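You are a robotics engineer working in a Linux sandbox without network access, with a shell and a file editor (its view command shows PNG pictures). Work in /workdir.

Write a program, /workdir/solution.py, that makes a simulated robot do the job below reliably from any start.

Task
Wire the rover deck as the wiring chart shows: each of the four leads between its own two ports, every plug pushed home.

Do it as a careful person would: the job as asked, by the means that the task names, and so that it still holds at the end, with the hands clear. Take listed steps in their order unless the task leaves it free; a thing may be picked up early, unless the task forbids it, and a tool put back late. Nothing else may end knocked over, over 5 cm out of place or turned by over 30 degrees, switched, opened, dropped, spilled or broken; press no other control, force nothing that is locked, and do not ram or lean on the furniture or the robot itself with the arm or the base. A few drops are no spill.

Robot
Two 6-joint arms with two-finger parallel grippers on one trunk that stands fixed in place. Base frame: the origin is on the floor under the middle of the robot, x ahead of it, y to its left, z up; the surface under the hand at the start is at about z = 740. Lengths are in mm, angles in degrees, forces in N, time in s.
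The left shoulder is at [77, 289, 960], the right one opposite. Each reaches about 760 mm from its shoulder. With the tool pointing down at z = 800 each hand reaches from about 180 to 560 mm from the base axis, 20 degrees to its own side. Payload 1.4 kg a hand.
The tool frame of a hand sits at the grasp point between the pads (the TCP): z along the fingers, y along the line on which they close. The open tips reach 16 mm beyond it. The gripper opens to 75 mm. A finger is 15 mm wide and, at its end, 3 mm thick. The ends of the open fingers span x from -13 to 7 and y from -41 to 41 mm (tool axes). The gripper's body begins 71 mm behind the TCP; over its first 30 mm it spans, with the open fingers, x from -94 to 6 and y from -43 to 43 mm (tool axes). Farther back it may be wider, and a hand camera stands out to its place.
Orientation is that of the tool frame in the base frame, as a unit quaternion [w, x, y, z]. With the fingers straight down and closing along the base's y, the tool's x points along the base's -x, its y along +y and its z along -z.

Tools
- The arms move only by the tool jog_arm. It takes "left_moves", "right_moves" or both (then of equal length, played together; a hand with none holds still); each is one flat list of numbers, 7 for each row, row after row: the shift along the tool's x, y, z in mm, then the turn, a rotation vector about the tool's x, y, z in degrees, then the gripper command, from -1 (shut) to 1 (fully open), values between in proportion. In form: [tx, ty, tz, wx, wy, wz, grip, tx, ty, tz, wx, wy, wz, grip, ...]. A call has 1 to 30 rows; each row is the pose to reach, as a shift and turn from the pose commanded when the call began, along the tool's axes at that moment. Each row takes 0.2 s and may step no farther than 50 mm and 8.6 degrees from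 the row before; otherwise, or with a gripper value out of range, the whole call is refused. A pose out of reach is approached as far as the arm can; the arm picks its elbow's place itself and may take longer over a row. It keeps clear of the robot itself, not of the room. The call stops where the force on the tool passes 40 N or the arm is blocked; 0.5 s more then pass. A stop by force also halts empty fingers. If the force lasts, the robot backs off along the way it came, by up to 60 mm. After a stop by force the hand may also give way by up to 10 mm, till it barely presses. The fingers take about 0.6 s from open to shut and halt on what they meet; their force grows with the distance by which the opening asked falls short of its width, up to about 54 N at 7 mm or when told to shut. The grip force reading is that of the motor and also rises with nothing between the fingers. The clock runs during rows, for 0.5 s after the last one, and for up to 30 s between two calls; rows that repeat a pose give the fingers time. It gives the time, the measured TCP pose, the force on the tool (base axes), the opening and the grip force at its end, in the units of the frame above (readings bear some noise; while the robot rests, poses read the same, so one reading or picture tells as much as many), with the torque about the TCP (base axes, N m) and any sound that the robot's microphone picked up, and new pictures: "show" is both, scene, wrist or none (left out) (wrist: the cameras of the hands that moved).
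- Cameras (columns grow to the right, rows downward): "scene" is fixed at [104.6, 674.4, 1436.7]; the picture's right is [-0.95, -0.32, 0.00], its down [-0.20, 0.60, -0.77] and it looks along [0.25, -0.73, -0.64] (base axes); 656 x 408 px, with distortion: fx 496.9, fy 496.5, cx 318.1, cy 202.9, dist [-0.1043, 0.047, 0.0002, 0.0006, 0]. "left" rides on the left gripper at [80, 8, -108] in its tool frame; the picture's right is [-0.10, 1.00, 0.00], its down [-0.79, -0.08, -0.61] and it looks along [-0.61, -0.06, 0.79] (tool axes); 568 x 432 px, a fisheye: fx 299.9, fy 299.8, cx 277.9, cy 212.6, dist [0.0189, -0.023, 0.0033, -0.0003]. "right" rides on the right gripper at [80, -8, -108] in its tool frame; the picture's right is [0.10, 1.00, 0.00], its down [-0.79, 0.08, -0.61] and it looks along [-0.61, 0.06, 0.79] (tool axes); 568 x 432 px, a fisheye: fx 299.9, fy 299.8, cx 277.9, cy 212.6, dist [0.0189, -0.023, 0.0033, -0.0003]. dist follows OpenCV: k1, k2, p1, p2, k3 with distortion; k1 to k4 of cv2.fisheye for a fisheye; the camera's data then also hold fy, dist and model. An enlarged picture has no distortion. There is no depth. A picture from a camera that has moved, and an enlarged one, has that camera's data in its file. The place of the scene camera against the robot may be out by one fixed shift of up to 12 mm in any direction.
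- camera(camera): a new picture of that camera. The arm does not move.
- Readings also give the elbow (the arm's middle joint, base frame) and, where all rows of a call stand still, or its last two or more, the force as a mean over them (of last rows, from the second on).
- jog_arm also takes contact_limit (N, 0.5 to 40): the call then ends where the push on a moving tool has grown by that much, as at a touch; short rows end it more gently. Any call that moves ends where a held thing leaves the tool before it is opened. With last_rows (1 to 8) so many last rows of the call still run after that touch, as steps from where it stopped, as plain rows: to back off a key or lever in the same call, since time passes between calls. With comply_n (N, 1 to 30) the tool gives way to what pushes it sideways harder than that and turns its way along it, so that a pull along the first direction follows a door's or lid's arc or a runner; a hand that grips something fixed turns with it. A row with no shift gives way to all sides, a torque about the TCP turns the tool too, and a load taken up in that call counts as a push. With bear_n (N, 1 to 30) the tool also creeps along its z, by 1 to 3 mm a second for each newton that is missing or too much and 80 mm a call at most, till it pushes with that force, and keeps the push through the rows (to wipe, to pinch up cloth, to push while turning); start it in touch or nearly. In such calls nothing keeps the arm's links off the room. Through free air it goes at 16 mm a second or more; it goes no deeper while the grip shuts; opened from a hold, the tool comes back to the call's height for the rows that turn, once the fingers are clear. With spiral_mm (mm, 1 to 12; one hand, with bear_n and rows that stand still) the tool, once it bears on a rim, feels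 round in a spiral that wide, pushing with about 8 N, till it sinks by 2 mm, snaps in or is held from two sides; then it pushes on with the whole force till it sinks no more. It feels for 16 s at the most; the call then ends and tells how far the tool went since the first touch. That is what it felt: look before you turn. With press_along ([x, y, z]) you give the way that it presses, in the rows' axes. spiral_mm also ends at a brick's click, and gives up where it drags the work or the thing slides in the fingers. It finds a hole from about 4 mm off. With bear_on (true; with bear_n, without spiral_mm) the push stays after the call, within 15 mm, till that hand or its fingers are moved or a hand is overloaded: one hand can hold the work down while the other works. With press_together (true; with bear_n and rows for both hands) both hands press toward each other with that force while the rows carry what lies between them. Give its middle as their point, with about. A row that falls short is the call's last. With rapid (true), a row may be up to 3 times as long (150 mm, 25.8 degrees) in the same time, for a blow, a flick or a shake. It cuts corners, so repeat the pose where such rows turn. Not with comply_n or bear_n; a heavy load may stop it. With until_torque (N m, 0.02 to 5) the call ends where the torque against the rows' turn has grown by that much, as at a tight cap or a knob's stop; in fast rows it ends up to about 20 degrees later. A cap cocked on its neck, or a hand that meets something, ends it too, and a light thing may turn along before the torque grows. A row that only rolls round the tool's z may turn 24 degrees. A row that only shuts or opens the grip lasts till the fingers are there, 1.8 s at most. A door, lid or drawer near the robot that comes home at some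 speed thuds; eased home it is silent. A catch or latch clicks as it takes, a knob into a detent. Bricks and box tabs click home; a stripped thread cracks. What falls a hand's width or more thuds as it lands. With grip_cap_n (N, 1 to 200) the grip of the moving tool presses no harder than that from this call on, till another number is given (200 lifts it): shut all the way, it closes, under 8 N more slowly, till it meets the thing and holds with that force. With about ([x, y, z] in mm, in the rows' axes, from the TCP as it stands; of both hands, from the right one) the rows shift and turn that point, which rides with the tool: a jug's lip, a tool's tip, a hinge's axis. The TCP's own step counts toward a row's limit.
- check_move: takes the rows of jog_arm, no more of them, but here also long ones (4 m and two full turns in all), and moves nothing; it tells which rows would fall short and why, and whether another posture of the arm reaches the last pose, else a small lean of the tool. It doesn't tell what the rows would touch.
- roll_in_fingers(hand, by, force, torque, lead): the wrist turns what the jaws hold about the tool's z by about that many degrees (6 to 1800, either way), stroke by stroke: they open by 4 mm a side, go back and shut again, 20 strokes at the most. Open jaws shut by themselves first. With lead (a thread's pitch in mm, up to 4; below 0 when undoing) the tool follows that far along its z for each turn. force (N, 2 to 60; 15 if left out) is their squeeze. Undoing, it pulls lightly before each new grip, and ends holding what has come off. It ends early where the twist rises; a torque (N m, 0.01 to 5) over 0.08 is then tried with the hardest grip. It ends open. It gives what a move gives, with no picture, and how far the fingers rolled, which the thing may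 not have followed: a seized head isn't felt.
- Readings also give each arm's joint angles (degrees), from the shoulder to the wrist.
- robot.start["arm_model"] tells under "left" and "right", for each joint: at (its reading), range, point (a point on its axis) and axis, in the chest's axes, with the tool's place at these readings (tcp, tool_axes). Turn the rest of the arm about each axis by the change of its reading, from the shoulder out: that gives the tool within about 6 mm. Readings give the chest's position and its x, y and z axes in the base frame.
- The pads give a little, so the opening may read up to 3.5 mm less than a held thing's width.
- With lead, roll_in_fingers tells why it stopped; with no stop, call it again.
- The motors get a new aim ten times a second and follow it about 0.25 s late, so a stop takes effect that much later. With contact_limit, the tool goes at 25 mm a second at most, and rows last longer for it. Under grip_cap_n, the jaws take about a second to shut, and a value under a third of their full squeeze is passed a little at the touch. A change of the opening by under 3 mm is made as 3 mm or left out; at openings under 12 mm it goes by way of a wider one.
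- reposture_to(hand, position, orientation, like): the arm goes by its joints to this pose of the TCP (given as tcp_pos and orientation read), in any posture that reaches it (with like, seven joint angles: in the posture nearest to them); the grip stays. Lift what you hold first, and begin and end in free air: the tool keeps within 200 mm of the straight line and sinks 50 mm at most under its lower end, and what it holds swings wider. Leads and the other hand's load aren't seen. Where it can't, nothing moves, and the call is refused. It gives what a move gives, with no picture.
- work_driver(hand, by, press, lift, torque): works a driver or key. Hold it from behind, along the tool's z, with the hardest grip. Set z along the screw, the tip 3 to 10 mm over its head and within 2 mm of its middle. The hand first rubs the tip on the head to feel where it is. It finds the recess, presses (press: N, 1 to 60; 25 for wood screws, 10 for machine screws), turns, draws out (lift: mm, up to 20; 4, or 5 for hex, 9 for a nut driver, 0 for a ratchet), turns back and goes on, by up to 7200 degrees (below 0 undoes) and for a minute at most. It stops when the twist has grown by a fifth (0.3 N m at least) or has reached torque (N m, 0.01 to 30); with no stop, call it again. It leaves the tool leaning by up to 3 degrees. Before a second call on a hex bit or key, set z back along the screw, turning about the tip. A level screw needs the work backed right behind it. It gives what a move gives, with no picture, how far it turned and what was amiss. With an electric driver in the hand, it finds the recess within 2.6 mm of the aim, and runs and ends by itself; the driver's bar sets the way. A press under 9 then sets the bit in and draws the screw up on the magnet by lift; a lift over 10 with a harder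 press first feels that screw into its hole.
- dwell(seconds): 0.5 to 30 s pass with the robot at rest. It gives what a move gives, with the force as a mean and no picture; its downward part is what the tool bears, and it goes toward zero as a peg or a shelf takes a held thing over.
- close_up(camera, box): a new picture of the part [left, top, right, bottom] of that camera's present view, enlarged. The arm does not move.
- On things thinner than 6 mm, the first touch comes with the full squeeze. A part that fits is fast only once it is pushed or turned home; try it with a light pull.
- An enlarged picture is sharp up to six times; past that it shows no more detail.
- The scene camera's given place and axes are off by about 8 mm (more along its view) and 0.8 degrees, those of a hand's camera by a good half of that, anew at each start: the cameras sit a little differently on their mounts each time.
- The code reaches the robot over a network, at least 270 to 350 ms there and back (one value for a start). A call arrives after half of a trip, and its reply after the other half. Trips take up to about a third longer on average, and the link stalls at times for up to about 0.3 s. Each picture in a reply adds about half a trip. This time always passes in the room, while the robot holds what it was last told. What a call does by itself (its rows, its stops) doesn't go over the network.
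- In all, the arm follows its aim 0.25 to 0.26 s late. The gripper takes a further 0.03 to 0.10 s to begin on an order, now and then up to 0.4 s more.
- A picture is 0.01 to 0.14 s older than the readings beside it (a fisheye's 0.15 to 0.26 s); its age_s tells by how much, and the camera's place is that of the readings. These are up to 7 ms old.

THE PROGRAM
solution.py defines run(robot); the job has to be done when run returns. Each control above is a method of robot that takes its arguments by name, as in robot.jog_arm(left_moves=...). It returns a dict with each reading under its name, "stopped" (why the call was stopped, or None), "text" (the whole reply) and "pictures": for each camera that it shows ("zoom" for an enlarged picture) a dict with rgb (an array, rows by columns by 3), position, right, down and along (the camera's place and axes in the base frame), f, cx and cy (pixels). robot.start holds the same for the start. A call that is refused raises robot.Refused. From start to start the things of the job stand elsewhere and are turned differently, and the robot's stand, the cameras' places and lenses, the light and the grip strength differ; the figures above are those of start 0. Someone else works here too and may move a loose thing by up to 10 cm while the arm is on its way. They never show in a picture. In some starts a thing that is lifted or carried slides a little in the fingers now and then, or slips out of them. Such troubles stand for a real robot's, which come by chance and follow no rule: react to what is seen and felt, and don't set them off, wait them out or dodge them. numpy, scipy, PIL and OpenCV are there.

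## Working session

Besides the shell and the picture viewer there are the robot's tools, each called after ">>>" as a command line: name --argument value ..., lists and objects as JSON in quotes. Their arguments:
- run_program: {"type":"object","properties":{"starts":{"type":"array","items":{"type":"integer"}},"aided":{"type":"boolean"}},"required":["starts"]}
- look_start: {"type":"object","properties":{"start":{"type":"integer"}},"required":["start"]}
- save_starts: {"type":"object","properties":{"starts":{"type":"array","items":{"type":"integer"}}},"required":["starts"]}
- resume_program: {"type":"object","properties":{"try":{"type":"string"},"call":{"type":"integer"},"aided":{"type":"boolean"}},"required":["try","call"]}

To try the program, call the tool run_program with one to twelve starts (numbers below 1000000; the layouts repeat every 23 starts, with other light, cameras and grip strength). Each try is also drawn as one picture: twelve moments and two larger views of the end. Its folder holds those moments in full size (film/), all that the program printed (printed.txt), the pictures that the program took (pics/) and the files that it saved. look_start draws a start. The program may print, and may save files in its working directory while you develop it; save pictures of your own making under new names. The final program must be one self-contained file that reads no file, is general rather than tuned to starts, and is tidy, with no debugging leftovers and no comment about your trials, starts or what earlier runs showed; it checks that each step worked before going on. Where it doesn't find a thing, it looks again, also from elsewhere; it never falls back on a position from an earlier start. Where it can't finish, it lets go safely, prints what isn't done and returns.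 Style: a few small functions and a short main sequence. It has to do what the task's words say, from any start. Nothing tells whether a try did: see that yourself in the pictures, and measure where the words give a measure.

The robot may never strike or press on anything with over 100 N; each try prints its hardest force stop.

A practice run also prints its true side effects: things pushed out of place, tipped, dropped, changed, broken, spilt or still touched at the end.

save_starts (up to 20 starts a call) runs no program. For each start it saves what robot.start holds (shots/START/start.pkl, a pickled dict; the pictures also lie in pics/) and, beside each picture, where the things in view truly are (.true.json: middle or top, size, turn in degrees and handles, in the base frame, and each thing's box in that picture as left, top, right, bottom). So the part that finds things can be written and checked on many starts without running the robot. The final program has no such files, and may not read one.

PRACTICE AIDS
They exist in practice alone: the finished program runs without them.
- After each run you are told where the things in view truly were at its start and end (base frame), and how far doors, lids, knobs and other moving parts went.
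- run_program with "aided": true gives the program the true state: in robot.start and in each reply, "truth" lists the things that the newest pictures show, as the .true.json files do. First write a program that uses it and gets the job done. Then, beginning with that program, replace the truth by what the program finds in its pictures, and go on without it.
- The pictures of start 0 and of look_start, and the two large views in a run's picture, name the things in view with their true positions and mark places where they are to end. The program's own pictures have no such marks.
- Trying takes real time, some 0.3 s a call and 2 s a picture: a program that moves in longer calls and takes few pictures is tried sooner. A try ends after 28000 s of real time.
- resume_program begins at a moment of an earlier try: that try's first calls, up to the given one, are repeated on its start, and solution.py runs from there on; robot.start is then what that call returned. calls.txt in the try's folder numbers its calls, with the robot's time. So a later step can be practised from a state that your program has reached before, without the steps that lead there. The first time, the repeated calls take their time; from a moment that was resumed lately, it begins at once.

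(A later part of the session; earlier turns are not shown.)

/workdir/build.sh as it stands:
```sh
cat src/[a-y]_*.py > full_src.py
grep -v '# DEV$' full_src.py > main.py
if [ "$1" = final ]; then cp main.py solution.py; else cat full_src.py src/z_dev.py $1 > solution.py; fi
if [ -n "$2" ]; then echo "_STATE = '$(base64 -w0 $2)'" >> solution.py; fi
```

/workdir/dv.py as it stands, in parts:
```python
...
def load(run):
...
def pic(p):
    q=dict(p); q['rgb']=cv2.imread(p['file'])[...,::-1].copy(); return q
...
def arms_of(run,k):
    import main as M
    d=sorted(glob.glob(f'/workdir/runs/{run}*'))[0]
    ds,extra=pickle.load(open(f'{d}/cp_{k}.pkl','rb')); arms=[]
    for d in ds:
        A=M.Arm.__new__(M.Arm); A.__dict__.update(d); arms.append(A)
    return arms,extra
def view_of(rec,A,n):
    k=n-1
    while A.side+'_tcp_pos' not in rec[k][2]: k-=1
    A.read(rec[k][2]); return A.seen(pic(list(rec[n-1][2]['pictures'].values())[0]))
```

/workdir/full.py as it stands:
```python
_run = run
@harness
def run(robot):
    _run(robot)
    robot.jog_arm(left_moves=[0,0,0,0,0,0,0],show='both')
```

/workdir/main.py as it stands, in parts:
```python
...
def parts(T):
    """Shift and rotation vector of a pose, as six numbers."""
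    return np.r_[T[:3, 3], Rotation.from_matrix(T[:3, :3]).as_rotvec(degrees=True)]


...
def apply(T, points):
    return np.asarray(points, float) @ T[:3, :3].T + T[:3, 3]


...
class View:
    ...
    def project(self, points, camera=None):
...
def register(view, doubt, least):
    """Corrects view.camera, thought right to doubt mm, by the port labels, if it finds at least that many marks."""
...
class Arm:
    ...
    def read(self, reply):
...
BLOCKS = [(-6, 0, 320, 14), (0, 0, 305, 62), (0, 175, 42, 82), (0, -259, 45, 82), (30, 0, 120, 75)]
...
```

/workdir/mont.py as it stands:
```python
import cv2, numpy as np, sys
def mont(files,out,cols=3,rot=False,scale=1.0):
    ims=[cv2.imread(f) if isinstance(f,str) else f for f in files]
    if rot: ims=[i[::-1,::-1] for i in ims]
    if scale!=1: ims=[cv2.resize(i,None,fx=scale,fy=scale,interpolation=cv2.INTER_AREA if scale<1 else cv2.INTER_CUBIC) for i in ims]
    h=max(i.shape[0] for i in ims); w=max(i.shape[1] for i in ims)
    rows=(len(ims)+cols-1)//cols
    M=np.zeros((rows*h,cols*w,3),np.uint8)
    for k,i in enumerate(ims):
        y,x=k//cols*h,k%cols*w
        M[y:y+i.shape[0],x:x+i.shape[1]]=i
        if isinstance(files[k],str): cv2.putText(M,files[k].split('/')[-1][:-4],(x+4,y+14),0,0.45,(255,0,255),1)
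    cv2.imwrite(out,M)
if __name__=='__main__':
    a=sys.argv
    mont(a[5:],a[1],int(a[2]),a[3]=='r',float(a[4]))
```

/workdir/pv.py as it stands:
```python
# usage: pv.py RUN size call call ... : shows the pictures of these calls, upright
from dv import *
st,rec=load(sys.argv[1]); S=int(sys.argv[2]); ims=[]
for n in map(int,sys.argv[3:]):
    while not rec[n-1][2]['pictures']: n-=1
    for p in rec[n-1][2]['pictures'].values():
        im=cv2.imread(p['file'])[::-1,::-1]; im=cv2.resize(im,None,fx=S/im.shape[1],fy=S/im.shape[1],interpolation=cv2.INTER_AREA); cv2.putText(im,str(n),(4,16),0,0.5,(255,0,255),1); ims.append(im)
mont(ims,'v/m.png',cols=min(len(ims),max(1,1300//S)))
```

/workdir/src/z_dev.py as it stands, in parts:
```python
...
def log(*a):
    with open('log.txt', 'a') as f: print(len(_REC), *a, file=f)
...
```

View /workdir/v/m.png

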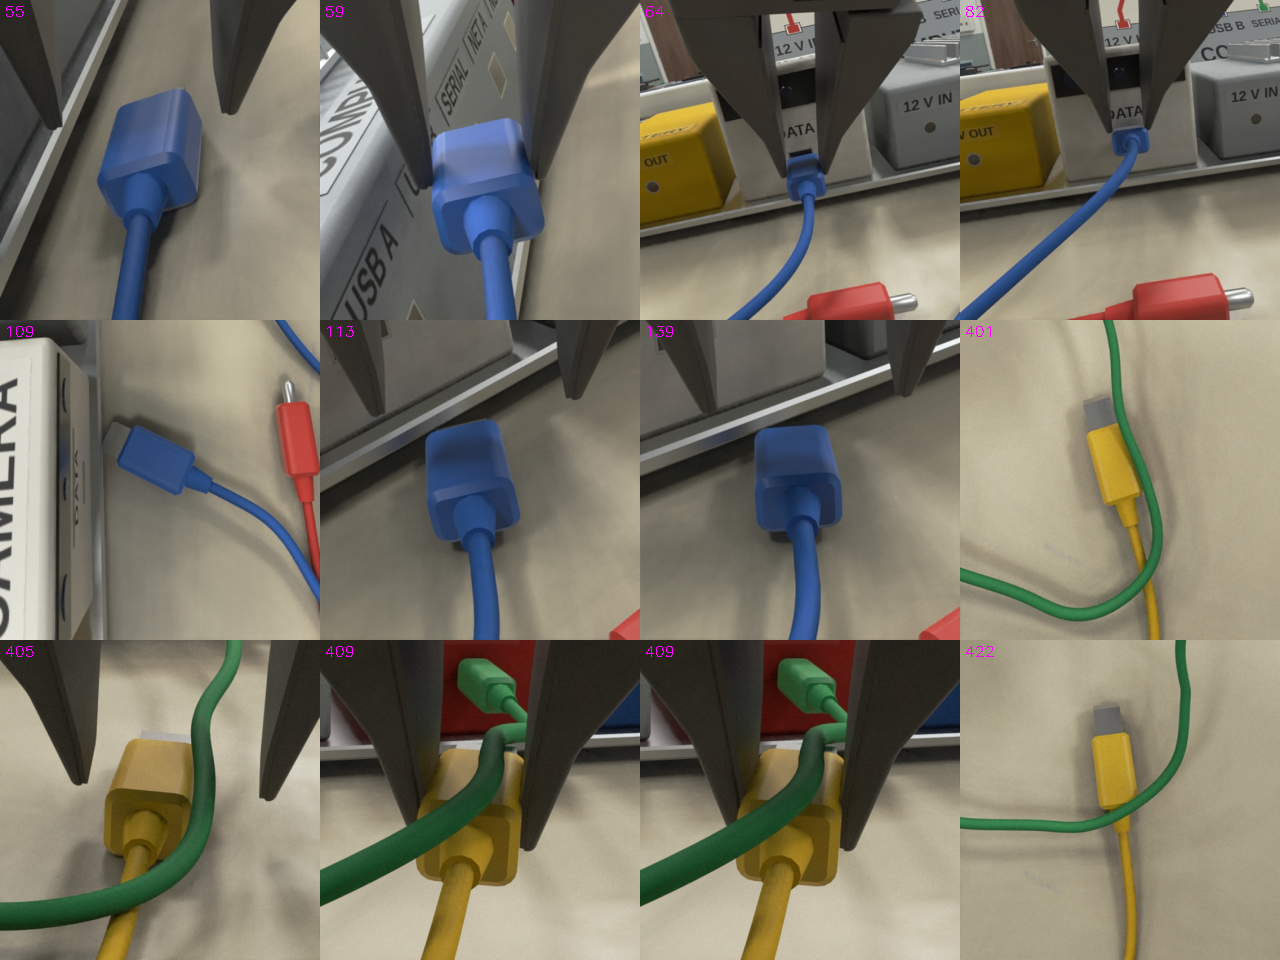

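```bash
cd /workdir && python3 -c "
import cv2,glob
f=sorted(glob.glob('runs/030_start5/pics/*scene.png'))[-1]; print(f)
im=cv2.imread(f); cv2.imwrite('v/a.png',cv2.resize(im,None,fx=2,fy=2,interpolation=cv2.INTER_CUBIC))"; ls runs/030_start5/film
```

```text
runs/030_start5/pics/492_scene.png
00_0s.png
01_41s.png
02_65s.png
03_108s.png
04_161s.png
05_233s.png
06_291s.png
07_413s.png
08_581s.png
09_761s.png
10_849s.png
11_930s.png
```

View /workdir/v/a.png

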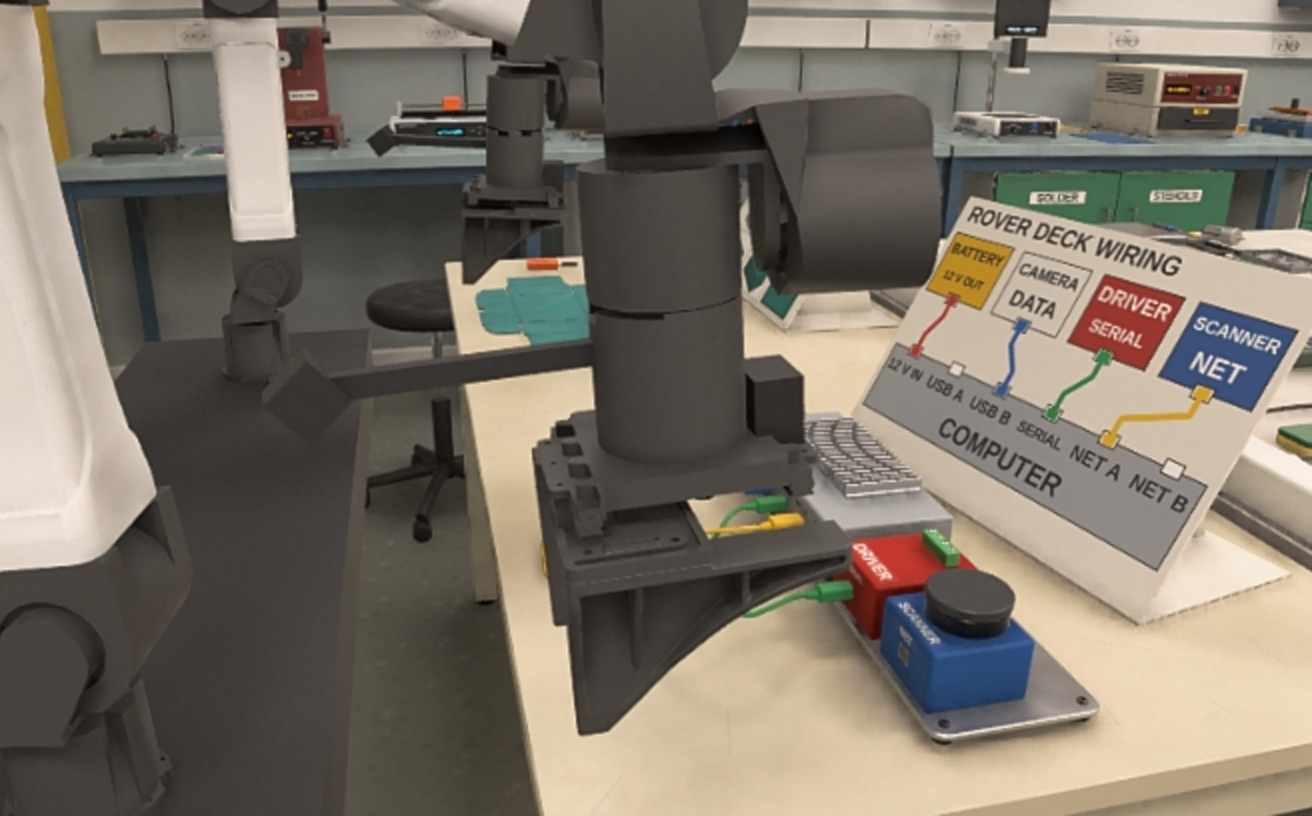

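```bash
cd /workdir && cat dv.py; ls shots | head -30; python3 -c "
import json,glob
f=glob.glob('shots/0/**/*scene*.true.json',recursive=True); print(f)
d=json.load(open(f[0])); print(json.dumps(d)[:3500])"
```

```text
import sys, glob, json, pickle, re
import numpy as np, cv2
np.set_printoptions(precision=2, suppress=True, linewidth=220)
from mont import mont
def load(run):
    d=sorted(glob.glob(f'/workdir/runs/{run}*'))[0] if '/' not in run else run
    st,rec=pickle.load(open(d+'/rec.pkl','rb'))
    files={}
    for f in sorted(glob.glob(d+'/pics/*.png'),key=lambda f:int(f.split('/')[-1].split('_')[0])):
        n,c=f.split('/')[-1][:-4].split('_'); 
        if int(n)>0: files.setdefault(c,[]).append(f)
    for name,kw,r,t in rec:
        for c,p in r['pictures'].items(): p['file']=files[c].pop(0)
    return st,rec
def pic(p):
    q=dict(p); q['rgb']=cv2.imread(p['file'])[...,::-1].copy(); return q
class Replay:
    class Refused(Exception): pass
    def __init__(s,run): s.start,s.rec=load(run); s.n=0
    def __getattr__(s,name):
        def call(**kw):
            n,k,r,t=s.rec[s.n]; s.n+=1
            assert n==name,(n,name,s.n)
            r=dict(r); r['pictures']={c:pic(p) for c,p in r['pictures'].items()}; return r
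        return call
def drawfit(v,c,plug,size=380,half=24):
    import main as M
    im=np.clip(v.rgb,0,255).astype(np.uint8)[...,::-1].copy()
    pm=v.f[0]/np.linalg.norm(M.apply(plug,M.MIDDLE)-v.camera[:3,3]); mid=v.project(M.apply(plug,M.MIDDLE-[3,0,0])); k=size/(2*half*pm)
    A=np.array([[-k,0,size/2+k*mid[0]],[0,-k,size/2+k*mid[1]]])
    out=cv2.warpAffine(im,A,(size,size),flags=cv2.INTER_CUBIC)
    m=cv2.warpAffine(M.coloured(v.rgb,c).astype(np.uint8),A,(size,size),flags=cv2.INTER_NEAREST)>0; out[~m]=out[~m]*0.7
    p,n=M.outline(v,plug,M.plug_shape(c)); px=v.project(M.apply(plug,p)); e=px+M.colour_edges(v,c,px,n,round(0.8*pm)+1)[:,None]*n
    for a,b in zip(px,e):
        cv2.circle(out,tuple(np.int32((A@[*a,1])*8)),8,(255,255,255),-1,cv2.LINE_AA,3)
        if np.isfinite(b).all(): cv2.circle(out,tuple(np.int32((A@[*b,1])*8)),8,(255,0,255),-1,cv2.LINE_AA,3)
    return out
def arms_of(run,k):
    import main as M
    d=sorted(glob.glob(f'/workdir/runs/{run}*'))[0]
    ds,extra=pickle.load(open(f'{d}/cp_{k}.pkl','rb')); arms=[]
    for d in ds:
        A=M.Arm.__new__(M.Arm); A.__dict__.update(d); arms.append(A)
    return arms,extra
def view_of(rec,A,n):
    k=n-1
    while A.side+'_tcp_pos' not in rec[k][2]: k-=1
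    A.read(rec[k][2]); return A.seen(pic(list(rec[n-1][2]['pictures'].values())[0]))
0
1
10
11
12
13
14
15
16
17
18
19
2
20
21
22
3
4
5
6
7
8
9
['shots/0/pics/000_scene.true.json']
{"time_s": 0.0, "things": [{"name": "red deck lead", "centre": [283.0, 155.0, 743.0], "corners": [[252.0, 69.0, 746.0], [298.0, 65.0, 746.0], [304.0, 225.0, 742.0], [270.0, 226.0, 742.0]], "top_z": 746.0, "box": [285, 266, 344, 344]}, {"name": "red plug", "centre": [250.0, 48.0, 746.0], "size": [13.0, 13.0, 46.0], "yaw": 175.0, "tilt": 90, "foot_top_z": [740.0, 753.0], "box": [342, 257, 354, 275]}, {"name": "red plug", "centre": [296.0, 44.0, 746.0], "size": [13.0, 13.0, 46.0], "yaw": 175.0, "tilt": 90, "foot_top_z": [740.0, 753.0], "box": [319, 250, 331, 267]}, {"name": "blue deck lead", "centre": [380.0, 186.0, 743.0], "corners": [[343.0, 250.0, 742.0], [386.0, 96.0, 746.0], [430.0, 110.0, 746.0], [377.0, 260.0, 742.0]], "top_z": 746.0, "box": [234, 267, 272, 346]}, {"name": "blue plug", "centre": [393.0, 76.0, 746.0], "size": [17.0, 12.0, 46.0], "yaw": -161.0, "tilt": 90, "foot_top_z": [740.0, 752.0], "box": [267, 249, 276, 267]}, {"name": "blue plug", "centre": [436.0, 90.0, 746.0], "size": [17.0, 12.0, 46.0], "yaw": -161.0, "tilt": 90, "foot_top_z": [740.0, 752.0], "box": [243, 249, 253, 268]}, {"name": "green deck lead", "centre": [422.0, -109.0, 743.0], "corners": [[404.0, -179.0, 742.0], [436.0, -185.0, 742.0], [448.0, -21.0, 746.0], [402.0, -20.0, 746.0]], "top_z": 746.0, "box": [265, 175, 311, 224]}, {"name": "green plug", "centre": [403.0, 4.0, 746.0], "size": [12.0, 12.0, 51.0], "yaw": -2.0, "tilt": 90, "foot_top_z": [740.0, 752.0], "box": [275, 223, 287, 241]}, {"name": "green plug", "centre": [449.0, 2.0, 746.0], "size": [12.0, 12.0, 51.0], "yaw": -2.0, "tilt": 90, "foot_top_z":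 [740.0, 752.0], "box": [254, 218, 267, 235]}, {"name": "yellow deck lead", "centre": [237.0, -233.0, 742.0], "corners": [[185.0, -296.0, 740.0], [218.0, -311.0, 742.0], [301.0, -156.0, 747.0], [259.0, -135.0, 747.0]], "top_z": 747.0, "box": [352, 171, 390, 204]}, {"name": "yellow plug", "centre": [270.0, -115.0, 747.0], "size": [16.0, 14.0, 50.0], "yaw": -26.0, "tilt": 90, "foot_top_z": [740.0, 754.0], "box": [350, 202, 369, 217]}, {"name": "yellow plug", "centre": [311.0, -135.0, 747.0], "size": [16.0, 14.0, 50.0], "yaw": -26.0, "tilt": 90, "foot_top_z": [740.0, 754.0], "box": [335, 192, 353, 206]}]}
```

```bash
cd /workdir && cat > t10.py <<'E'
from dv import *
import main as M
st,rec=load('030_start5'); arms,_=arms_of('030_start5',1)
def line(im,v,a,b,col,k):
    p=v.project(np.linspace(a,b,20))*k+(k-1)/2
    cv2.polylines(im,[np.int32(p*8)],False,col,1,cv2.LINE_AA,3)
ims=[]
for n in map(int,sys.argv[1:]):
    side='left'
    A=arms[0]; v=view_of(rec,A,n); ok=M.register(v,9,6); print(n,ok,M.parts(v.camera))
    k=640/v.rgb.shape[1]
    im=cv2.resize(np.uint8(v.rgb[...,::-1]),None,fx=k,fy=k,interpolation=cv2.INTER_CUBIC)
    for f,m,h,t in M.BLOCKS[2:3]+M.BLOCKS[:1]:
        c=[(f,m-h,0),(f,m-h,t),(f,m+h,t),(f,m+h,0)]
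        for a,b in zip(c,c[1:]): line(im,v,a,b,(255,0,255),k)
    ims.append(im[::-1,::-1].copy())
mont(ims,'v/m.png',cols=2)
E
python3 - <<'E'
from dv import *
st,rec=load('030_start5')
for i in range(84,146): print(i+1,rec[i][0],rec[i][1].get('camera'),end='; ')
E
python3 t10.py 94 109 120 135
```

```text
85 jog_arm None; 86 jog_arm None; 87 jog_arm None; 88 close_up left; 89 jog_arm None; 90 jog_arm None; 91 reposture_to None; 92 jog_arm None; 93 jog_arm None; 94 close_up left; 95 jog_arm None; 96 reposture_to None; 97 jog_arm None; 98 camera right; 99 close_up right; 100 close_up right; 101 close_up right; 102 close_up right; 103 close_up right; 104 close_up right; 105 close_up right; 106 close_up right; 107 jog_arm None; 108 jog_arm None; 109 close_up left; 110 jog_arm None; 111 close_up left; 112 jog_arm None; 113 close_up left; 114 jog_arm None; 115 jog_arm None; 116 jog_arm None; 117 jog_arm None; 118 reposture_to None; 119 jog_arm None; 120 close_up left; 121 jog_arm None; 122 reposture_to None; 123 jog_arm None; 124 camera right; 125 close_up right; 126 close_up right; 127 close_up right; 128 close_up right; 129 close_up right; 130 close_up right; 131 close_up right; 132 close_up right; 133 jog_arm None; 134 jog_arm None; 135 close_up left; 136 jog_arm None; 137 close_up left; 138 jog_arm None; 139 close_up left; 140 jog_arm None; 141 jog_arm None; 142 jog_arm None; 143 jog_arm None; 144 jog_arm None; 145 close_up left; 146 jog_arm None; 94 True [-117.75  181.84  210.86  104.55   94.43   41.42]
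109 False [-31.79 167.64 229.23 156.7   -7.04  -3.04]
120 True [-115.25  179.71  212.37  104.67   94.63   40.68]
135 False [-30.6  164.75 226.89 156.67  -7.05  -2.7 ]
```

View /workdir/v/m.png

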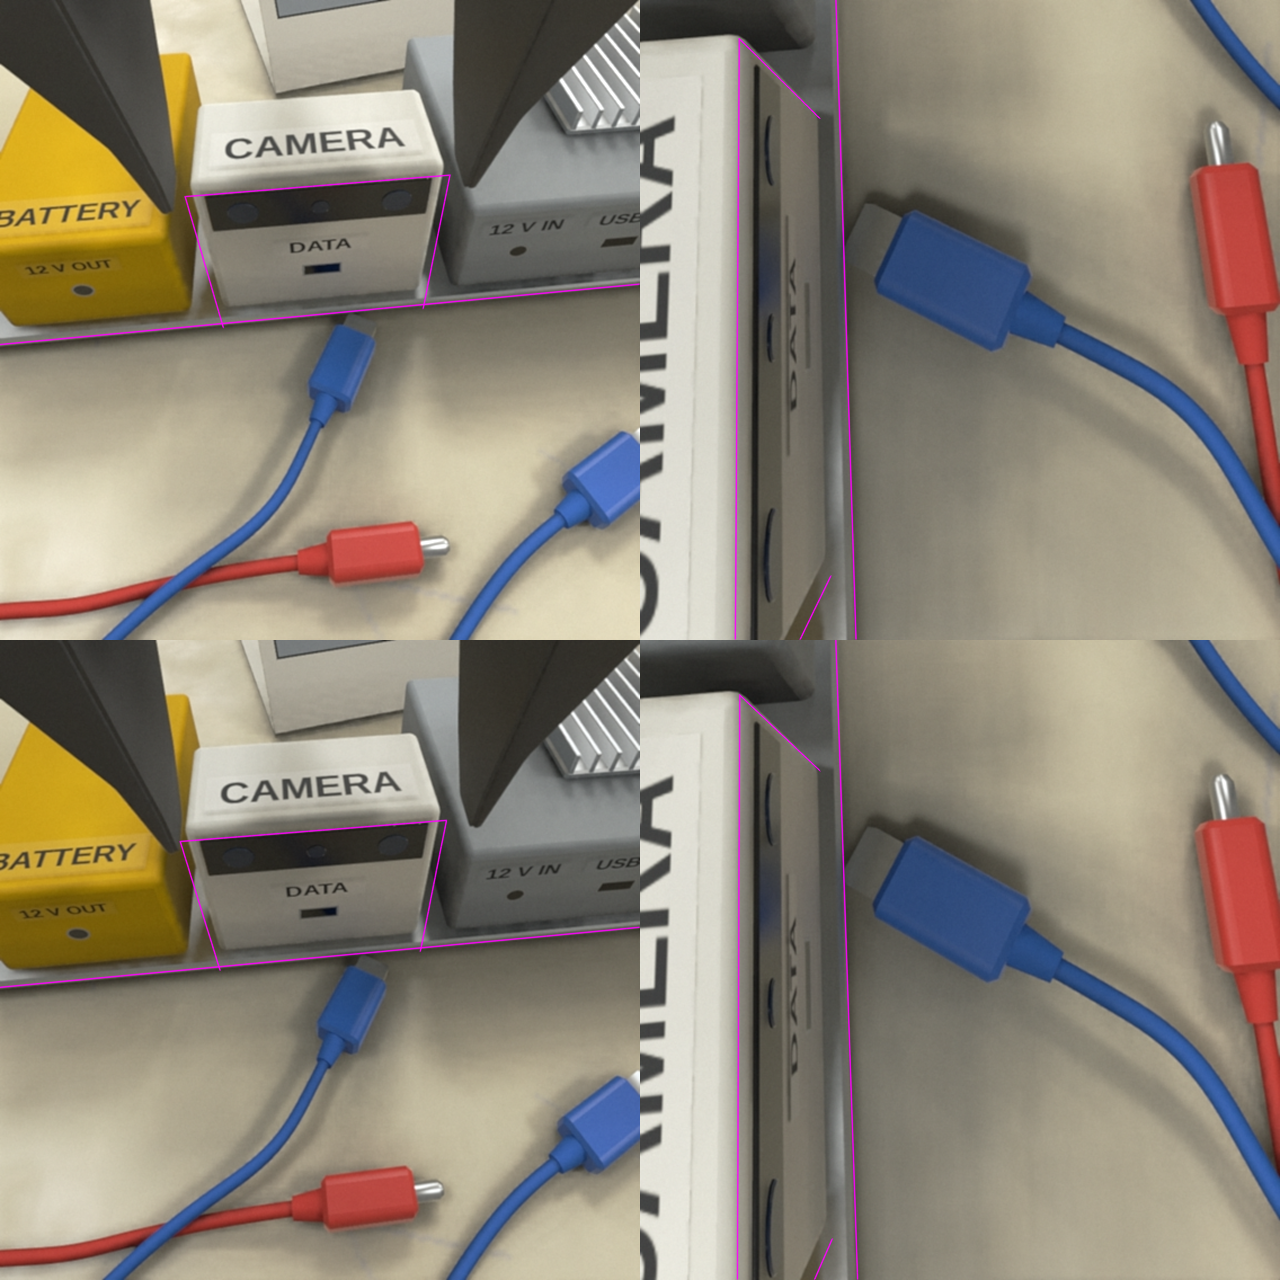

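```bash
cd /workdir && cat > t11.py <<'E'
from dv import *
import main as M
st,rec=load('030_start5')
for cp,calls in ((1,(110,112,114,115)),(2,(136,138,140,141))):
    arms,_=arms_of('030_start5',cp); A=arms[0]
    for n in calls:
        A.read(rec[n-1][2]); H=A.hand
        print(n,M.parts(H),'w',A.width,'F',A.force)
        ys=np.arange(133,218,1.); P=M.apply(np.linalg.inv(H),np.c_[0*ys,ys,0*ys+83])
        for off in (0,8,16):
            for s in (1,-1):
                i=np.argmin(np.abs(P[:,1]-s*(A.width/2+off))); 
                if abs(P[i,1]-s*(A.width/2+off))<1: print('    side',s,'off',off,'front %.1f up %.1f  slope %.2f'%(-P[i,0],-P[i,2],(-P[i,0]-10)/-P[i,2]))
E
python3 t11.py; grep -h "inspect CAMERA" runs/0[23]*/log.txt | awk '$5>0.5' | cut -d'[' -f2 | awk '{printf "%s ", $1}'; echo; grep -h "inspect COMPUTER: USB B" runs/0[23]*/log.txt | awk '$6>0.5' | cut -d'[' -f2 | awk '{printf "%s ", $1}'
```

```text
110 [-33.64 171.46  40.65  41.85 139.87   1.46] w 34.9 F [-0.3  0.9  2.3]
    side 1 off 0 front 49.6 up 15.7  slope 2.52
    side 1 off 8 front 44.5 up 17.1  slope 2.02
    side 1 off 16 front 39.9 up 18.4  slope 1.63
112 [-34.09 170.55  26.29  42.74 145.41   2.72] w 34.6 F [-7.2 -1.3  9.6]
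    side 1 off 0 front 55.7 up 32.9  slope 1.39
    side 1 off 8 front 51.0 up 33.8  slope 1.21
    side 1 off 16 front 45.9 up 34.8  slope 1.03
114 [-36.86 174.45  19.18  42.19 146.57   3.8 ] w 34.6 F [-10.8   0.6  13.8]
    side 1 off 0 front 61.7 up 38.7  slope 1.34
    side 1 off 8 front 57.1 up 39.4  slope 1.19
    side 1 off 16 front 52.5 up 40.2  slope 1.06
115 [-38.05 173.05  16.64  42.39 146.74   3.16] w 21.9 F [ 0.   0.7 -1. ]
    side 1 off 0 front 68.1 up 39.8  slope 1.46
    side 1 off 8 front 63.4 up 40.6  slope 1.31
    side 1 off 16 front 58.3 up 41.5  slope 1.16
136 [-36.92 168.95  39.72  41.26 138.26 -13.21] w 34.9 F [ 0.7 -0.2  2.1]
    side 1 off 0 front 52.3 up 15.0  slope 2.83
    side 1 off 8 front 47.9 up 18.2  slope 2.08
    side 1 off 16 front 43.5 up 21.4  slope 1.56
138 [-36.54 168.68  27.92  41.89 143.61 -12.12] w 34.5 F [-7.3  0.5  9.4]
    side 1 off 0 front 56.2 up 30.4  slope 1.52
    side 1 off 8 front 51.6 up 33.2  slope 1.25
    side 1 off 16 front 47.5 up 35.8  slope 1.05
140 [-38.81 169.44  20.76  41.73 143.63 -12.27] w 34.4 F [-10.3  -1.4  16.5]
    side 1 off 0 front 62.0 up 35.3  slope 1.47
    side 1 off 8 front 57.9 up 37.9  slope 1.26
    side 1 off 16 front 53.3 up 40.7  slope 1.06
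141 [-34.6  173.86  12.44  41.3  143.25 -11.45] w 0.0 F [-2.1  0.6  6.5]
    side 1 off 0 front 71.9 up 38.5  slope 1.61
    side -1 off 0 front 71.9 up 38.5  slope 1.61
    side 1 off 8 front 67.8 up 41.0  slope 1.41
    side -1 off 8 front 76.4 up 35.8  slope 1.86
    side 1 off 16 front 63.3 up 43.8  slope 1.22
    side -1 off 16 front 80.5 up 33.3  slope 2.12
-0.06 -0.14 -0.84 -0.02 -0.05 -0.08 -0.49 0.04 -0.22 -0.04 -0.16 0.11 -0.57 0.17 -0.11 -0.2 -0.14 -0.33 -1.14 -1.44 -0.42 -0.42 -1.47 -0.1 -0.47 -0.68 -0.09 -1.24 -0.05 -0.11 -0.76 -0. -0.17 -0.07 -0.21 -0.27 -0.35 -0.43 -1.52 -1.51 -0.49 -0.85 -1.78 -0.62 -0.83 0.04 -0.18 -0.29 -0.71 -0.84 -0.47 -0.43 
-0.98 0.06 0.55 0.7 0.2 0.31 0.23 0.18 0.23 0.61 0.75 0.45 0.29 -0.05 -0.72 -0.05 -0.58 -0.73 0.65 0.54 0.46 0.12 0.27 0.21 0.25 0.6 0.4 0.29 0.21 -0.12 0.51 0.31 0.26 0.15 0.2 0.26 0.25 0.09 0.09 0.13 0.06 0.33 0.14 0.09 0.06 
```

```bash
cd /workdir && awk '$1>=139 && $1<=179' runs/030_start19/log.txt | cut -c1-200; awk '$1>=50 && $1<=58' runs/030_start21/log.txt | cut -c1-200; awk '$1>=50 && $1<=67' runs/030_start15/log.txt | cut -c1-200;  awk '$1>=305 && $1<=321' runs/030_start0/log.txt | cut -c1-200; python3 pv.py 030_start19 320 139 142 174 205; cp v/m.png v/m1.png; python3 pv.py 030_start21 320 50 53 76 78;  cp v/m.png v/m2.png; python3 pv.py 030_start15 320 51 53 55 59; cat cat.py
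```

```text
139 cover 0 0 3.0
139 JOB blue CAMERA: DATA [ -55.09   76.15    1.64 -102.81] left 21 35 [-15.38 146.31   4.56] None
141 pick [ -57.62   75.61    4.47    1.76   -1.01 -102.54] hand [ 2.06  0.56 39.24]
147 reg 21
147 inspect CAMERA: DATA 0.00 [0. 0. 0. 0. 0. 0.]
147 TROUBLE the blue plug is not where it was
147 CHECKPOINT 3
154 candidate yellow [-165.19  -88.52    6.  ] 374
171 cover 0 0 6.0
171 JOB blue CAMERA: DATA [ -57.46   77.11    0.67 -103.08] left 21 35 [-15.38 146.31   4.56] None
173 pick [ -58.3    75.35    4.64    1.34   -0.62 -102.73] hand [ 0.65  1.58 41.56]
179 reg 20
179 inspect CAMERA: DATA 0.01 [-9.15  0.06 -0.01  0.   -0.09 -0.33]
179 TROUBLE the blue plug is not where it was
179 CHECKPOINT 4
50 cover 0 0 6.333333333333334
50 JOB blue CAMERA: DATA [-32.24  -5.77  -1.7  -93.15] left 21 35 [-11.6  146.88  17.38] None
52 pick [-33.52  -7.35   4.42  -0.85  -0.34 -93.67] hand [ 0.69  1.17 42.11]
58 reg 22
58 inspect CAMERA: DATA 0.06 [-5.25  0.36  0.25  0.25  1.48 -1.84]
58 TROUBLE the blue plug is not where it was
58 CHECKPOINT 1
51 cover 0 0 11.666666666666668
51 JOB blue CAMERA: DATA [-29.45  70.73   1.53 -99.56] left 21 30 [ -7.7  146.49  30.22] None
53 pick [-31.52  73.83   3.8   -0.63  -0.56 -99.37] hand [ 1.13 -3.54 40.07]
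55 pick [-31.06  72.71   3.91  -0.71  -0.6  -99.51] hand [-1.17  1.53 12.18]
56 down [-0.02 -0.46  4.57] [-1.   0.5  7.2]
57 width 16.1
59 held 0.40 [-20.95   0.31   1.61  -1.3  143.89   2.47] 16.1
67 reg 20
67 inspect CAMERA: DATA 0.04 [-1.48  0.01 -0.01  3.44 -0.26 -5.69]
67 TROUBLE the blue plug has slipped
67 CHECKPOINT 1
305 candidate yellow [-218.9  -118.81    6.  ] 552
313 cover 603 39 91.5
313 JOB yellow COMPUTER: NET A [-207.8  -103.89    1.22   56.86] right 43 27 [  0. 160.   0.] [-181.   -164.28    0.     50.  ]
315 pick [-204.8  -101.49    6.68    0.68   -0.7    56.39] hand [-5.12 -2.93 38.69]
317 pick [-203.94 -100.73    6.21    0.67   -1.06   56.31] hand [-3.48 -3.27 11.02]
318 down [ 1.79  1.82 14.31] [-6.5 -2.7 28.7]
319 REPLY stopped in row 1 (right hand): the force on the tool passed its limit at 40 N (the readings are from after the stop); the commanded pose is now the measured one []
321 TROUBLE the right arm was stopped: stopped in row 1 (right hand): the force on the tool passed its limit at 40 N (the readings are from after the stop); the commanded pose is now the measured one
321 CHECKPOINT 8
import cv2,numpy as np,sys
a=[cv2.imread('v/'+n+'.png') for n in sys.argv[1:]]; w=max(x.shape[1] for x in a)
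cv2.imwrite('v/m3.png',np.vstack([np.pad(x,((0,0),(0,w-x.shape[1]),(0,0))) for x in a]))
```

```bash
cd /workdir && python3 pv.py 030_start19 260 139 141 143 173 175; cp v/m.png v/m1.png; python3 pv.py 030_start21 260 50 52 54 76 78;  cp v/m.png v/m2.png; python3 pv.py 030_start15 260 51 53 55 59; cp v/m.png v/m4.png;  python3 pv.py 030_start0 260 313 315 317 337; python3 cat.py m1 m2 m4 m
```

```text
(no output)
```

View /workdir/v/m3.png

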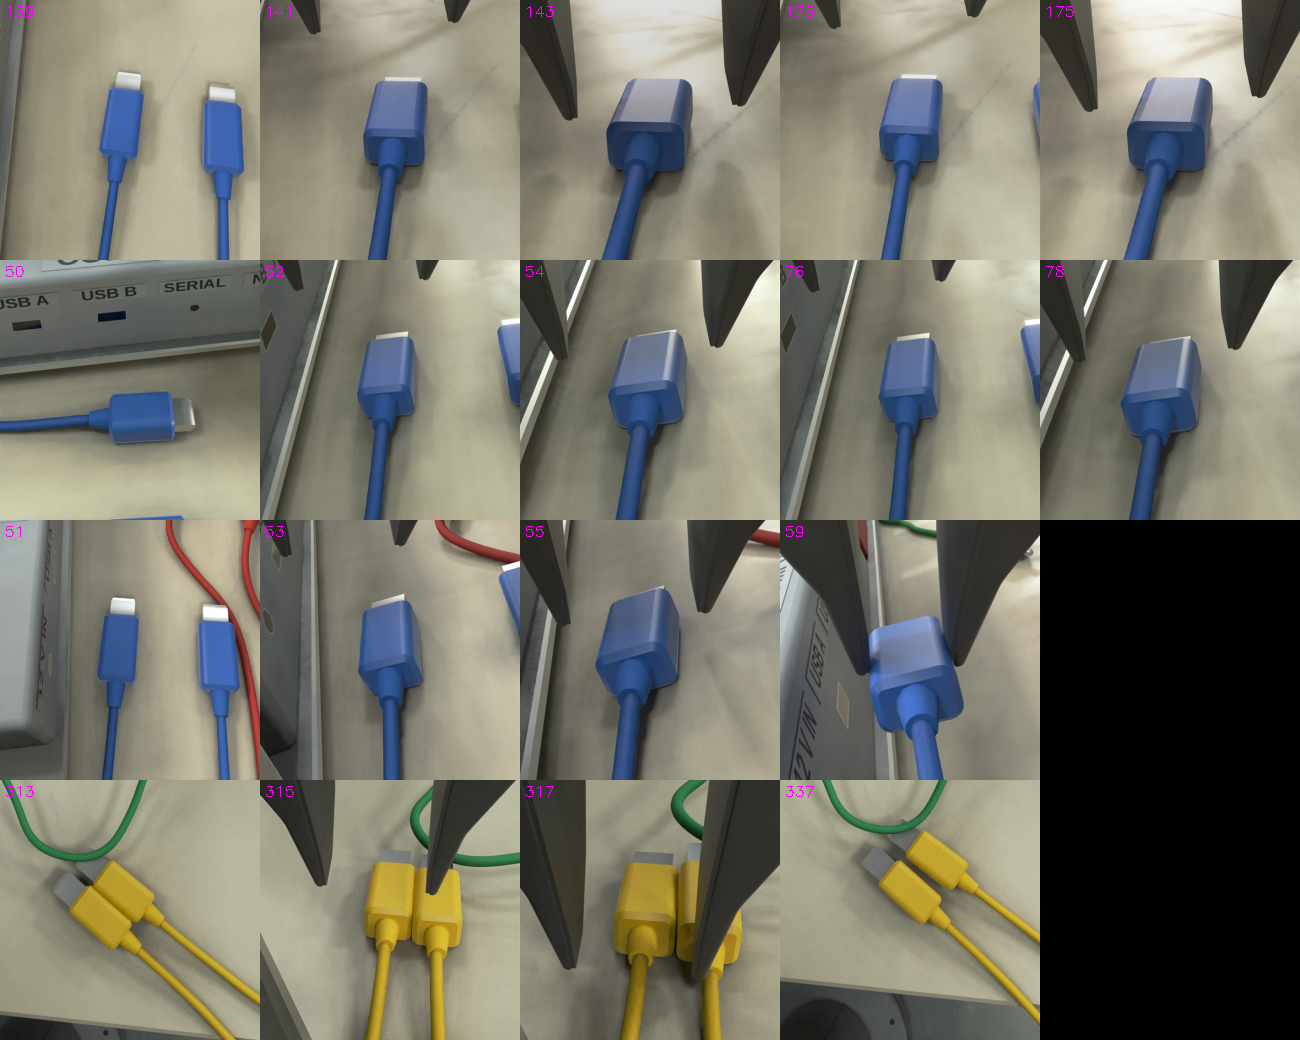

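```bash
cd /workdir && cat > t12.py <<'E'
import glob,re,numpy as np,collections
from scipy.spatial.transform import Rotation as R
def nums(s): return [float(x) for x in re.findall(r'-?\d+\.\d*',s)]
rows=[]
for f in sorted(glob.glob('runs/02[5-9]*/log.txt')+glob.glob('runs/03*/log.txt')):
    job=None
    for l in open(f):
        w=l.split()
        if len(w)<2: continue
        if w[1]=='JOB':
            job=None
            if 'None' in l:
                n=nums(l[l.index('['):]); M=R.from_rotvec(n[4:7],degrees=True).as_matrix()
                job=dict(f=f[5:-8],c=w[2],port=l[l.index(w[2])+len(w[2])+1:l.index('[')].strip()[:12],lean=round(np.degrees(np.arcsin(M[2,1]))),held=None,at=[],ok=None,down=None); rows.append(job)
        elif job:
            if w[1]=='down': job['down']=nums(l)[2]
            if w[1]=='held' and job['held'] is None: job['held']=nums(l)
            if w[1]=='at': job['at'].append(nums(l)[0])
            if w[1]=='inspect': job['ok']=nums(l)[0]>.5 and nums(l)[1]; job=None
g=collections.defaultdict(list)
for r in rows:
    if r['held']: g[abs(r['lean'])].append(r['held'][3])
for k,v in sorted(g.items()): print(k,len(v),np.round(np.percentile(v,[0,10,50,90,100]),1))
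for r in rows:
    if r['held'] and (r['held'][3]>-1.5 or len(r['at'])>3): print(r['f'],r['c'],r['port'],'lean',r['lean'],'down',r['down'],'held',r['held'][:4],r['at'],r['ok'])
print(collections.Counter(len(r['at']) for r in rows))
E
python3 t12.py
```

```text
0 173 [-7.4 -5.9 -4.9 -3.9 -1.1]
10 10 [-4.9 -3.7 -3.1 -2.6 -2.4]
20 3 [1.1 1.2 1.6 2.5 2.7]
025_start10 green COMPUTER: SE lean 0 down 1.19 held [0.66, -20.93, -0.07, -4.74] [-21.4, -5.88, -1.94, -1.34] 0.09
025_start10 red BATTERY: 12  lean 0 down 2.67 held [0.68, -24.56, 0.01, -3.84] [-14.36, -6.9, -6.7, -11.28, -10.08, -0.48, 15.27] False
025_start4 green COMPUTER: SE lean 0 down 0.9 held [0.66, -20.02, -0.18, -4.16] [-19.17, -5.42, -4.82, -0.77] -0.11
025_start7 blue CAMERA: DATA lean 0 down 1.44 held [0.75, -21.29, 0.07, -4.86] [-13.15, -6.71, -6.86, -1.47] -0.08
025_start7 red BATTERY: 12  lean 0 down 1.06 held [0.68, -21.56, 0.17, -6.23] [-14.23, -7.51, -2.43, -3.01] -0.54
025_start9 green DRIVER: SERI lean 0 down 0.78 held [0.64, -19.97, -0.21, -4.29] [-21.23, -5.24, -4.29, 0.28] 0.19
025_start9 yellow SCANNER: NET lean 0 down 0.69 held [0.66, -21.55, -0.06, -6.06] [-17.44, -4.28, -5.52, 0.86] 1.24
025_start9 yellow COMPUTER: NE lean 0 down 0.66 held [0.64, -21.82, -0.12, -6.24] [-20.09, -5.93, -5.74, -8.77, -6.79, -0.56] -0.21
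025_start9 red BATTERY: 12  lean 0 down 1.52 held [0.43, -20.37, 0.18, -4.94] [-16.66, -7.12, -4.42, -3.6] -0.5
027_start15 blue CAMERA: DATA lean 0 down 4.43 held [0.79, -20.05, 0.01, -1.1] [-14.53, -5.05, -9.67, -9.82, -5.52, -0.37] -0.2
027_start16 blue COMPUTER: US lean 0 down 0.75 held [0.73, -21.96, -0.07, -5.12] [-16.54, -6.96, -5.71, -2.15] -0.58
027_start18 blue CAMERA: DATA lean 0 down 0.68 held [0.89, -19.19, 0.05, -3.63] [-15.14, -5.87, -3.93, -1.46] -1.14
027_start4 green COMPUTER: SE lean 0 down 0.77 held [0.64, -20.72, -0.14, -4.62] [-19.53, -6.05, -3.73, -1.12] -0.13
030_start1 yellow SCANNER: NET lean 0 down 4.2 held [0.83, -20.16, -0.19, -3.14] [-19.07, -5.42, -4.52, -11.16, -10.25] False
030_start15 blue CAMERA: DATA lean 20 down 4.57 held [0.4, -20.95, 0.31, 1.61] [] False
030_start19 blue CAMERA: DATA lean -10 down 2.64 held [0.79, -18.9, -0.03, -3.34] [-14.22, -3.86, -3.1, -3.49, -1.88] -0.07
030_start3 blue CAMERA: DATA lean 0 down 1.49 held [0.68, -19.83, 0.16, -4.06] [-14.12, -3.99, -3.82, -3.62, -2.35, -2.1, -2.59, -2.75] -1.78
030_start3 yellow SCANNER: NET lean 0 down 0.31 held [0.48, -21.29, 0.0, -6.02] [-18.54, -5.18, -3.86, -2.09] 0.08
030_start3 red BATTERY: 12  lean 0 down 0.45 held [0.56, -21.01, 0.01, -5.4] [-15.58, -6.09, -4.14, -3.22] -1.36
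030_start5 blue CAMERA: DATA lean 20 down 3.86 held [0.94, -20.76, 0.07, 2.69] [-15.52, -6.89, -13.16, -8.61, -4.98, -4.94, -5.08, -5.29] False
030_start6 green DRIVER: SERI lean -20 down 4.44 held [0.6, -17.39, -0.15, 1.06] [-20.12, -2.62] 0.34
030_start6 blue CAMERA: DATA lean 10 down 3.35 held [0.7, -20.57, 0.38, -3.6] [-15.1, -2.03, -1.72, -3.63] -0.71
Counter({3: 72, 2: 70, 0: 17, 1: 17, 4: 13, 6: 2, 5: 2, 8: 2, 7: 1})
```

```bash
cd /workdir && sh build.sh full.py && cat > t13.py <<'E'
from dv import *
import main as M
for run,n in (('030_start19',143),('030_start19',175),('030_start21',54),('030_start15',59)):
    st,rec=load(run); p=pic(list(rec[n-1][2]['pictures'].values())[0]); im=p['rgb'][::-1,::-1].astype(np.float32); h=im.shape[0]
    hsv=cv2.cvtColor(cv2.blur(im,(5,5)),cv2.COLOR_RGB2HSV)
    print(run,n,im.shape)
    for y in np.arange(0.24,0.66,0.04): print('   ',[tuple(np.round(hsv[int(y*h),int(x*h)]*[1,100,1]).astype(int).tolist()) for x in (0.3,0.42,0.48,0.54,0.6,0.75)])
E
python3 t13.py
```

```text
030_start19 143 (568, 568, 3)
    [(41, 15, 180), (48, 8, 211), (51, 7, 213), (45, 12, 203), (46, 10, 205), (49, 9, 204)]
    [(43, 15, 172), (42, 13, 199), (46, 10, 207), (48, 7, 211), (56, 4, 213), (50, 9, 205)]
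    [(43, 16, 166), (232, 17, 144), (244, 6, 185), (239, 6, 184), (239, 6, 184), (49, 9, 199)]
    [(44, 15, 171), (229, 23, 152), (240, 7, 178), (237, 7, 176), (232, 10, 169), (49, 9, 196)]
    [(43, 16, 164), (256, 4, 158), (261, 4, 159), (253, 4, 160), (224, 24, 117), (49, 10, 193)]
    [(43, 16, 156), (244, 6, 154), (246, 6, 157), (241, 6, 158), (222, 33, 110), (47, 10, 183)]
    [(43, 15, 140), (219, 49, 80), (219, 44, 86), (220, 42, 90), (219, 55, 88), (47, 11, 165)]
    [(45, 14, 131), (218, 61, 78), (217, 63, 103), (217, 67, 81), (217, 61, 82), (45, 11, 138)]
    [(43, 15, 133), (218, 61, 88), (218, 63, 115), (216, 71, 78), (217, 59, 82), (47, 11, 157)]
    [(45, 15, 133), (218, 61, 106), (217, 65, 115), (217, 65, 73), (217, 61, 82), (48, 12, 156)]
    [(44, 15, 135), (217, 69, 94), (217, 70, 84), (217, 60, 72), (216, 57, 80), (48, 13, 143)]
030_start19 175 (568, 568, 3)
    [(42, 14, 203), (48, 8, 235), (47, 9, 234), (45, 12, 224), (50, 7, 234), (47, 9, 226)]
    [(43, 15, 190), (42, 13, 219), (47, 10, 231), (50, 7, 237), (54, 4, 238), (51, 9, 227)]
    [(43, 16, 188), (231, 22, 168), (241, 6, 206), (240, 7, 205), (234, 7, 202), (49, 9, 221)]
    [(44, 15, 191), (229, 22, 168), (239, 7, 198), (238, 7, 194), (230, 11, 185), (48, 9, 217)]
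    [(43, 16, 183), (253, 5, 177), (255, 4, 178), (248, 5, 179), (223, 24, 130), (48, 9, 211)]
    [(44, 16, 174), (239, 8, 175), (241, 7, 176), (237, 8, 179), (223, 34, 128), (49, 10, 202)]
    [(43, 15, 157), (218, 46, 97), (219, 42, 103), (220, 40, 107), (219, 56, 100), (48, 11, 181)]
    [(45, 14, 145), (218, 62, 90), (217, 63, 120), (217, 67, 93), (217, 60, 94), (46, 10, 153)]
    [(44, 15, 151), (218, 61, 103), (218, 63, 133), (217, 69, 93), (217, 59, 94), (48, 11, 173)]
    [(43, 15, 151), (218, 60, 125), (218, 64, 138), (217, 64, 88), (216, 60, 94), (49, 12, 174)]
    [(46, 16, 156), (217, 69, 109), (217, 68, 98), (217, 59, 81), (217, 55, 91), (48, 13, 160)]
030_start21 54 (568, 568, 3)
    [(57, 14, 118), (52, 15, 117), (53, 14, 118), (52, 14, 131), (48, 16, 153), (67, 8, 50)]
    [(57, 14, 116), (53, 17, 108), (52, 15, 113), (180, 2, 163), (221, 6, 154), (56, 16, 52)]
    [(55, 15, 117), (223, 16, 143), (220, 22, 139), (220, 22, 141), (221, 21, 129), (57, 12, 48)]
    [(56, 14, 115), (220, 23, 135), (220, 22, 139), (220, 23, 143), (220, 31, 119), (51, 15, 176)]
    [(57, 13, 114), (221, 27, 142), (221, 27, 149), (221, 29, 153), (219, 40, 115), (50, 15, 169)]
    [(57, 13, 106), (222, 33, 152), (222, 32, 157), (222, 33, 161), (219, 44, 115), (50, 15, 164)]
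    [(58, 13, 97), (220, 42, 144), (218, 42, 138), (219, 39, 145), (218, 49, 112), (52, 15, 166)]
    [(58, 13, 92), (218, 67, 110), (216, 67, 132), (216, 67, 111), (216, 60, 107), (52, 15, 163)]
    [(62, 12, 107), (217, 67, 116), (217, 65, 142), (217, 70, 95), (217, 56, 105), (53, 15, 172)]
    [(66, 13, 103), (216, 66, 118), (216, 66, 138), (217, 55, 84), (217, 56, 108), (53, 15, 171)]
    [(63, 12, 111), (216, 71, 110), (217, 65, 102), (211, 12, 35), (71, 10, 90), (52, 16, 168)]
030_start15 59 (568, 568, 3)
    [(56, 10, 62), (48, 9, 135), (47, 14, 156), (47, 15, 163), (48, 15, 169), (54, 8, 47)]
    [(46, 5, 44), (48, 10, 127), (45, 14, 146), (47, 15, 156), (47, 15, 161), (42, 6, 46)]
    [(40, 1, 43), (50, 12, 116), (45, 14, 140), (46, 14, 151), (46, 13, 147), (38, 7, 46)]
    [(239, 7, 46), (51, 10, 106), (48, 13, 135), (48, 13, 141), (48, 12, 139), (44, 6, 46)]
    [(224, 10, 44), (202, 4, 103), (223, 37, 202), (223, 33, 205), (222, 38, 142), (38, 6, 47)]
    [(226, 9, 45), (224, 39, 195), (223, 35, 193), (223, 29, 182), (223, 29, 148), (40, 15, 56)]
    [(221, 10, 45), (223, 30, 158), (223, 27, 162), (223, 26, 169), (224, 25, 162), (47, 13, 149)]
    [(223, 11, 44), (223, 29, 144), (223, 28, 159), (224, 28, 171), (224, 28, 182), (47, 13, 147)]
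    [(222, 19, 44), (223, 36, 157), (224, 35, 168), (224, 34, 179), (222, 39, 162), (48, 13, 143)]
    [(48, 5, 92), (223, 46, 189), (221, 45, 154), (221, 46, 144), (220, 50, 138), (47, 13, 143)]
    [(54, 5, 94), (223, 44, 176), (218, 76, 130), (218, 65, 156), (218, 63, 115), (47, 13, 144)]
```

```bash
cd /workdir && cp -r src old_src_030 && cat t9.py sub.py && python3 t9.py > /tmp/t9_before.txt 2>&1; cat /tmp/t9_before.txt | head -60
```

```text
from dv import *
from main import *
import time
arms,_=arms_of('027_start10',0)
for c,port,y,sg in (('green','DRIVER: SERIAL',-60,1),('blue','CAMERA: DATA',60,-1)):
  for x in (-14,-20,-28,-38,-55,-75):
    row=[]
    for h in (55,70,88,105,122):
        t=time.time(); plug=pose((x,y,6),(0,0,h*sg))
        try: p,g,spot=choose_grip(arms,c,plug,port,{},np.zeros((0,3)),free_spots(c,plug,[plug@pose((0,45*sg,0))],{},np.zeros((0,3))),[])
        except Trouble: row.append('none'); continue
        row.append('%s%.0f'%(g.arm.side[0],p)+('' if spot is None else '>%d,%d,%d'%tuple(parts(spot)[[0,1,5]]))+(' %.0fs'%(time.time()-t) if time.time()-t>3 else ''))
    print(c,x,row)
def sub(p,*pairs):
    s=open(p).read()
    for a,b in pairs:
        assert a in s,(p,a); s=s.replace(a,b)
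    open(p,'w').write(s)
green -14 ['r5', 'r13', 'none', 'none', 'none']
green -20 ['r3', 'r5', 'none', 'l53>-106,-11,75', 'l53>-126,-61,75']
green -28 ['r0', 'r2', 'r5', 'r16', 'r35>-126,-61,75']
green -38 ['r0', 'r0', 'r2', 'r8', 'r30>-86,13,75']
green -55 ['r0', 'r0', 'r0', 'r3', 'r11']
green -75 ['r0', 'r0', 'r0', 'r3', 'r6']
blue -14 ['l8', 'l39>-86,-38,-75', 'none', 'none', 'none']
blue -20 ['l3', 'l5', 'none', 'none', 'r53>-126,61,-75']
blue -28 ['l0', 'l2', 'l5', 'l35>-126,11,-75', 'l35>-126,61,-75']
blue -38 ['l0', 'l0', 'l3', 'l8', 'l32>-146,61,-75']
blue -55 ['l0', 'l0', 'l0', 'l3', 'l11']
blue -75 ['l0', 'l0', 'l0', 'l3', 'l6']
```

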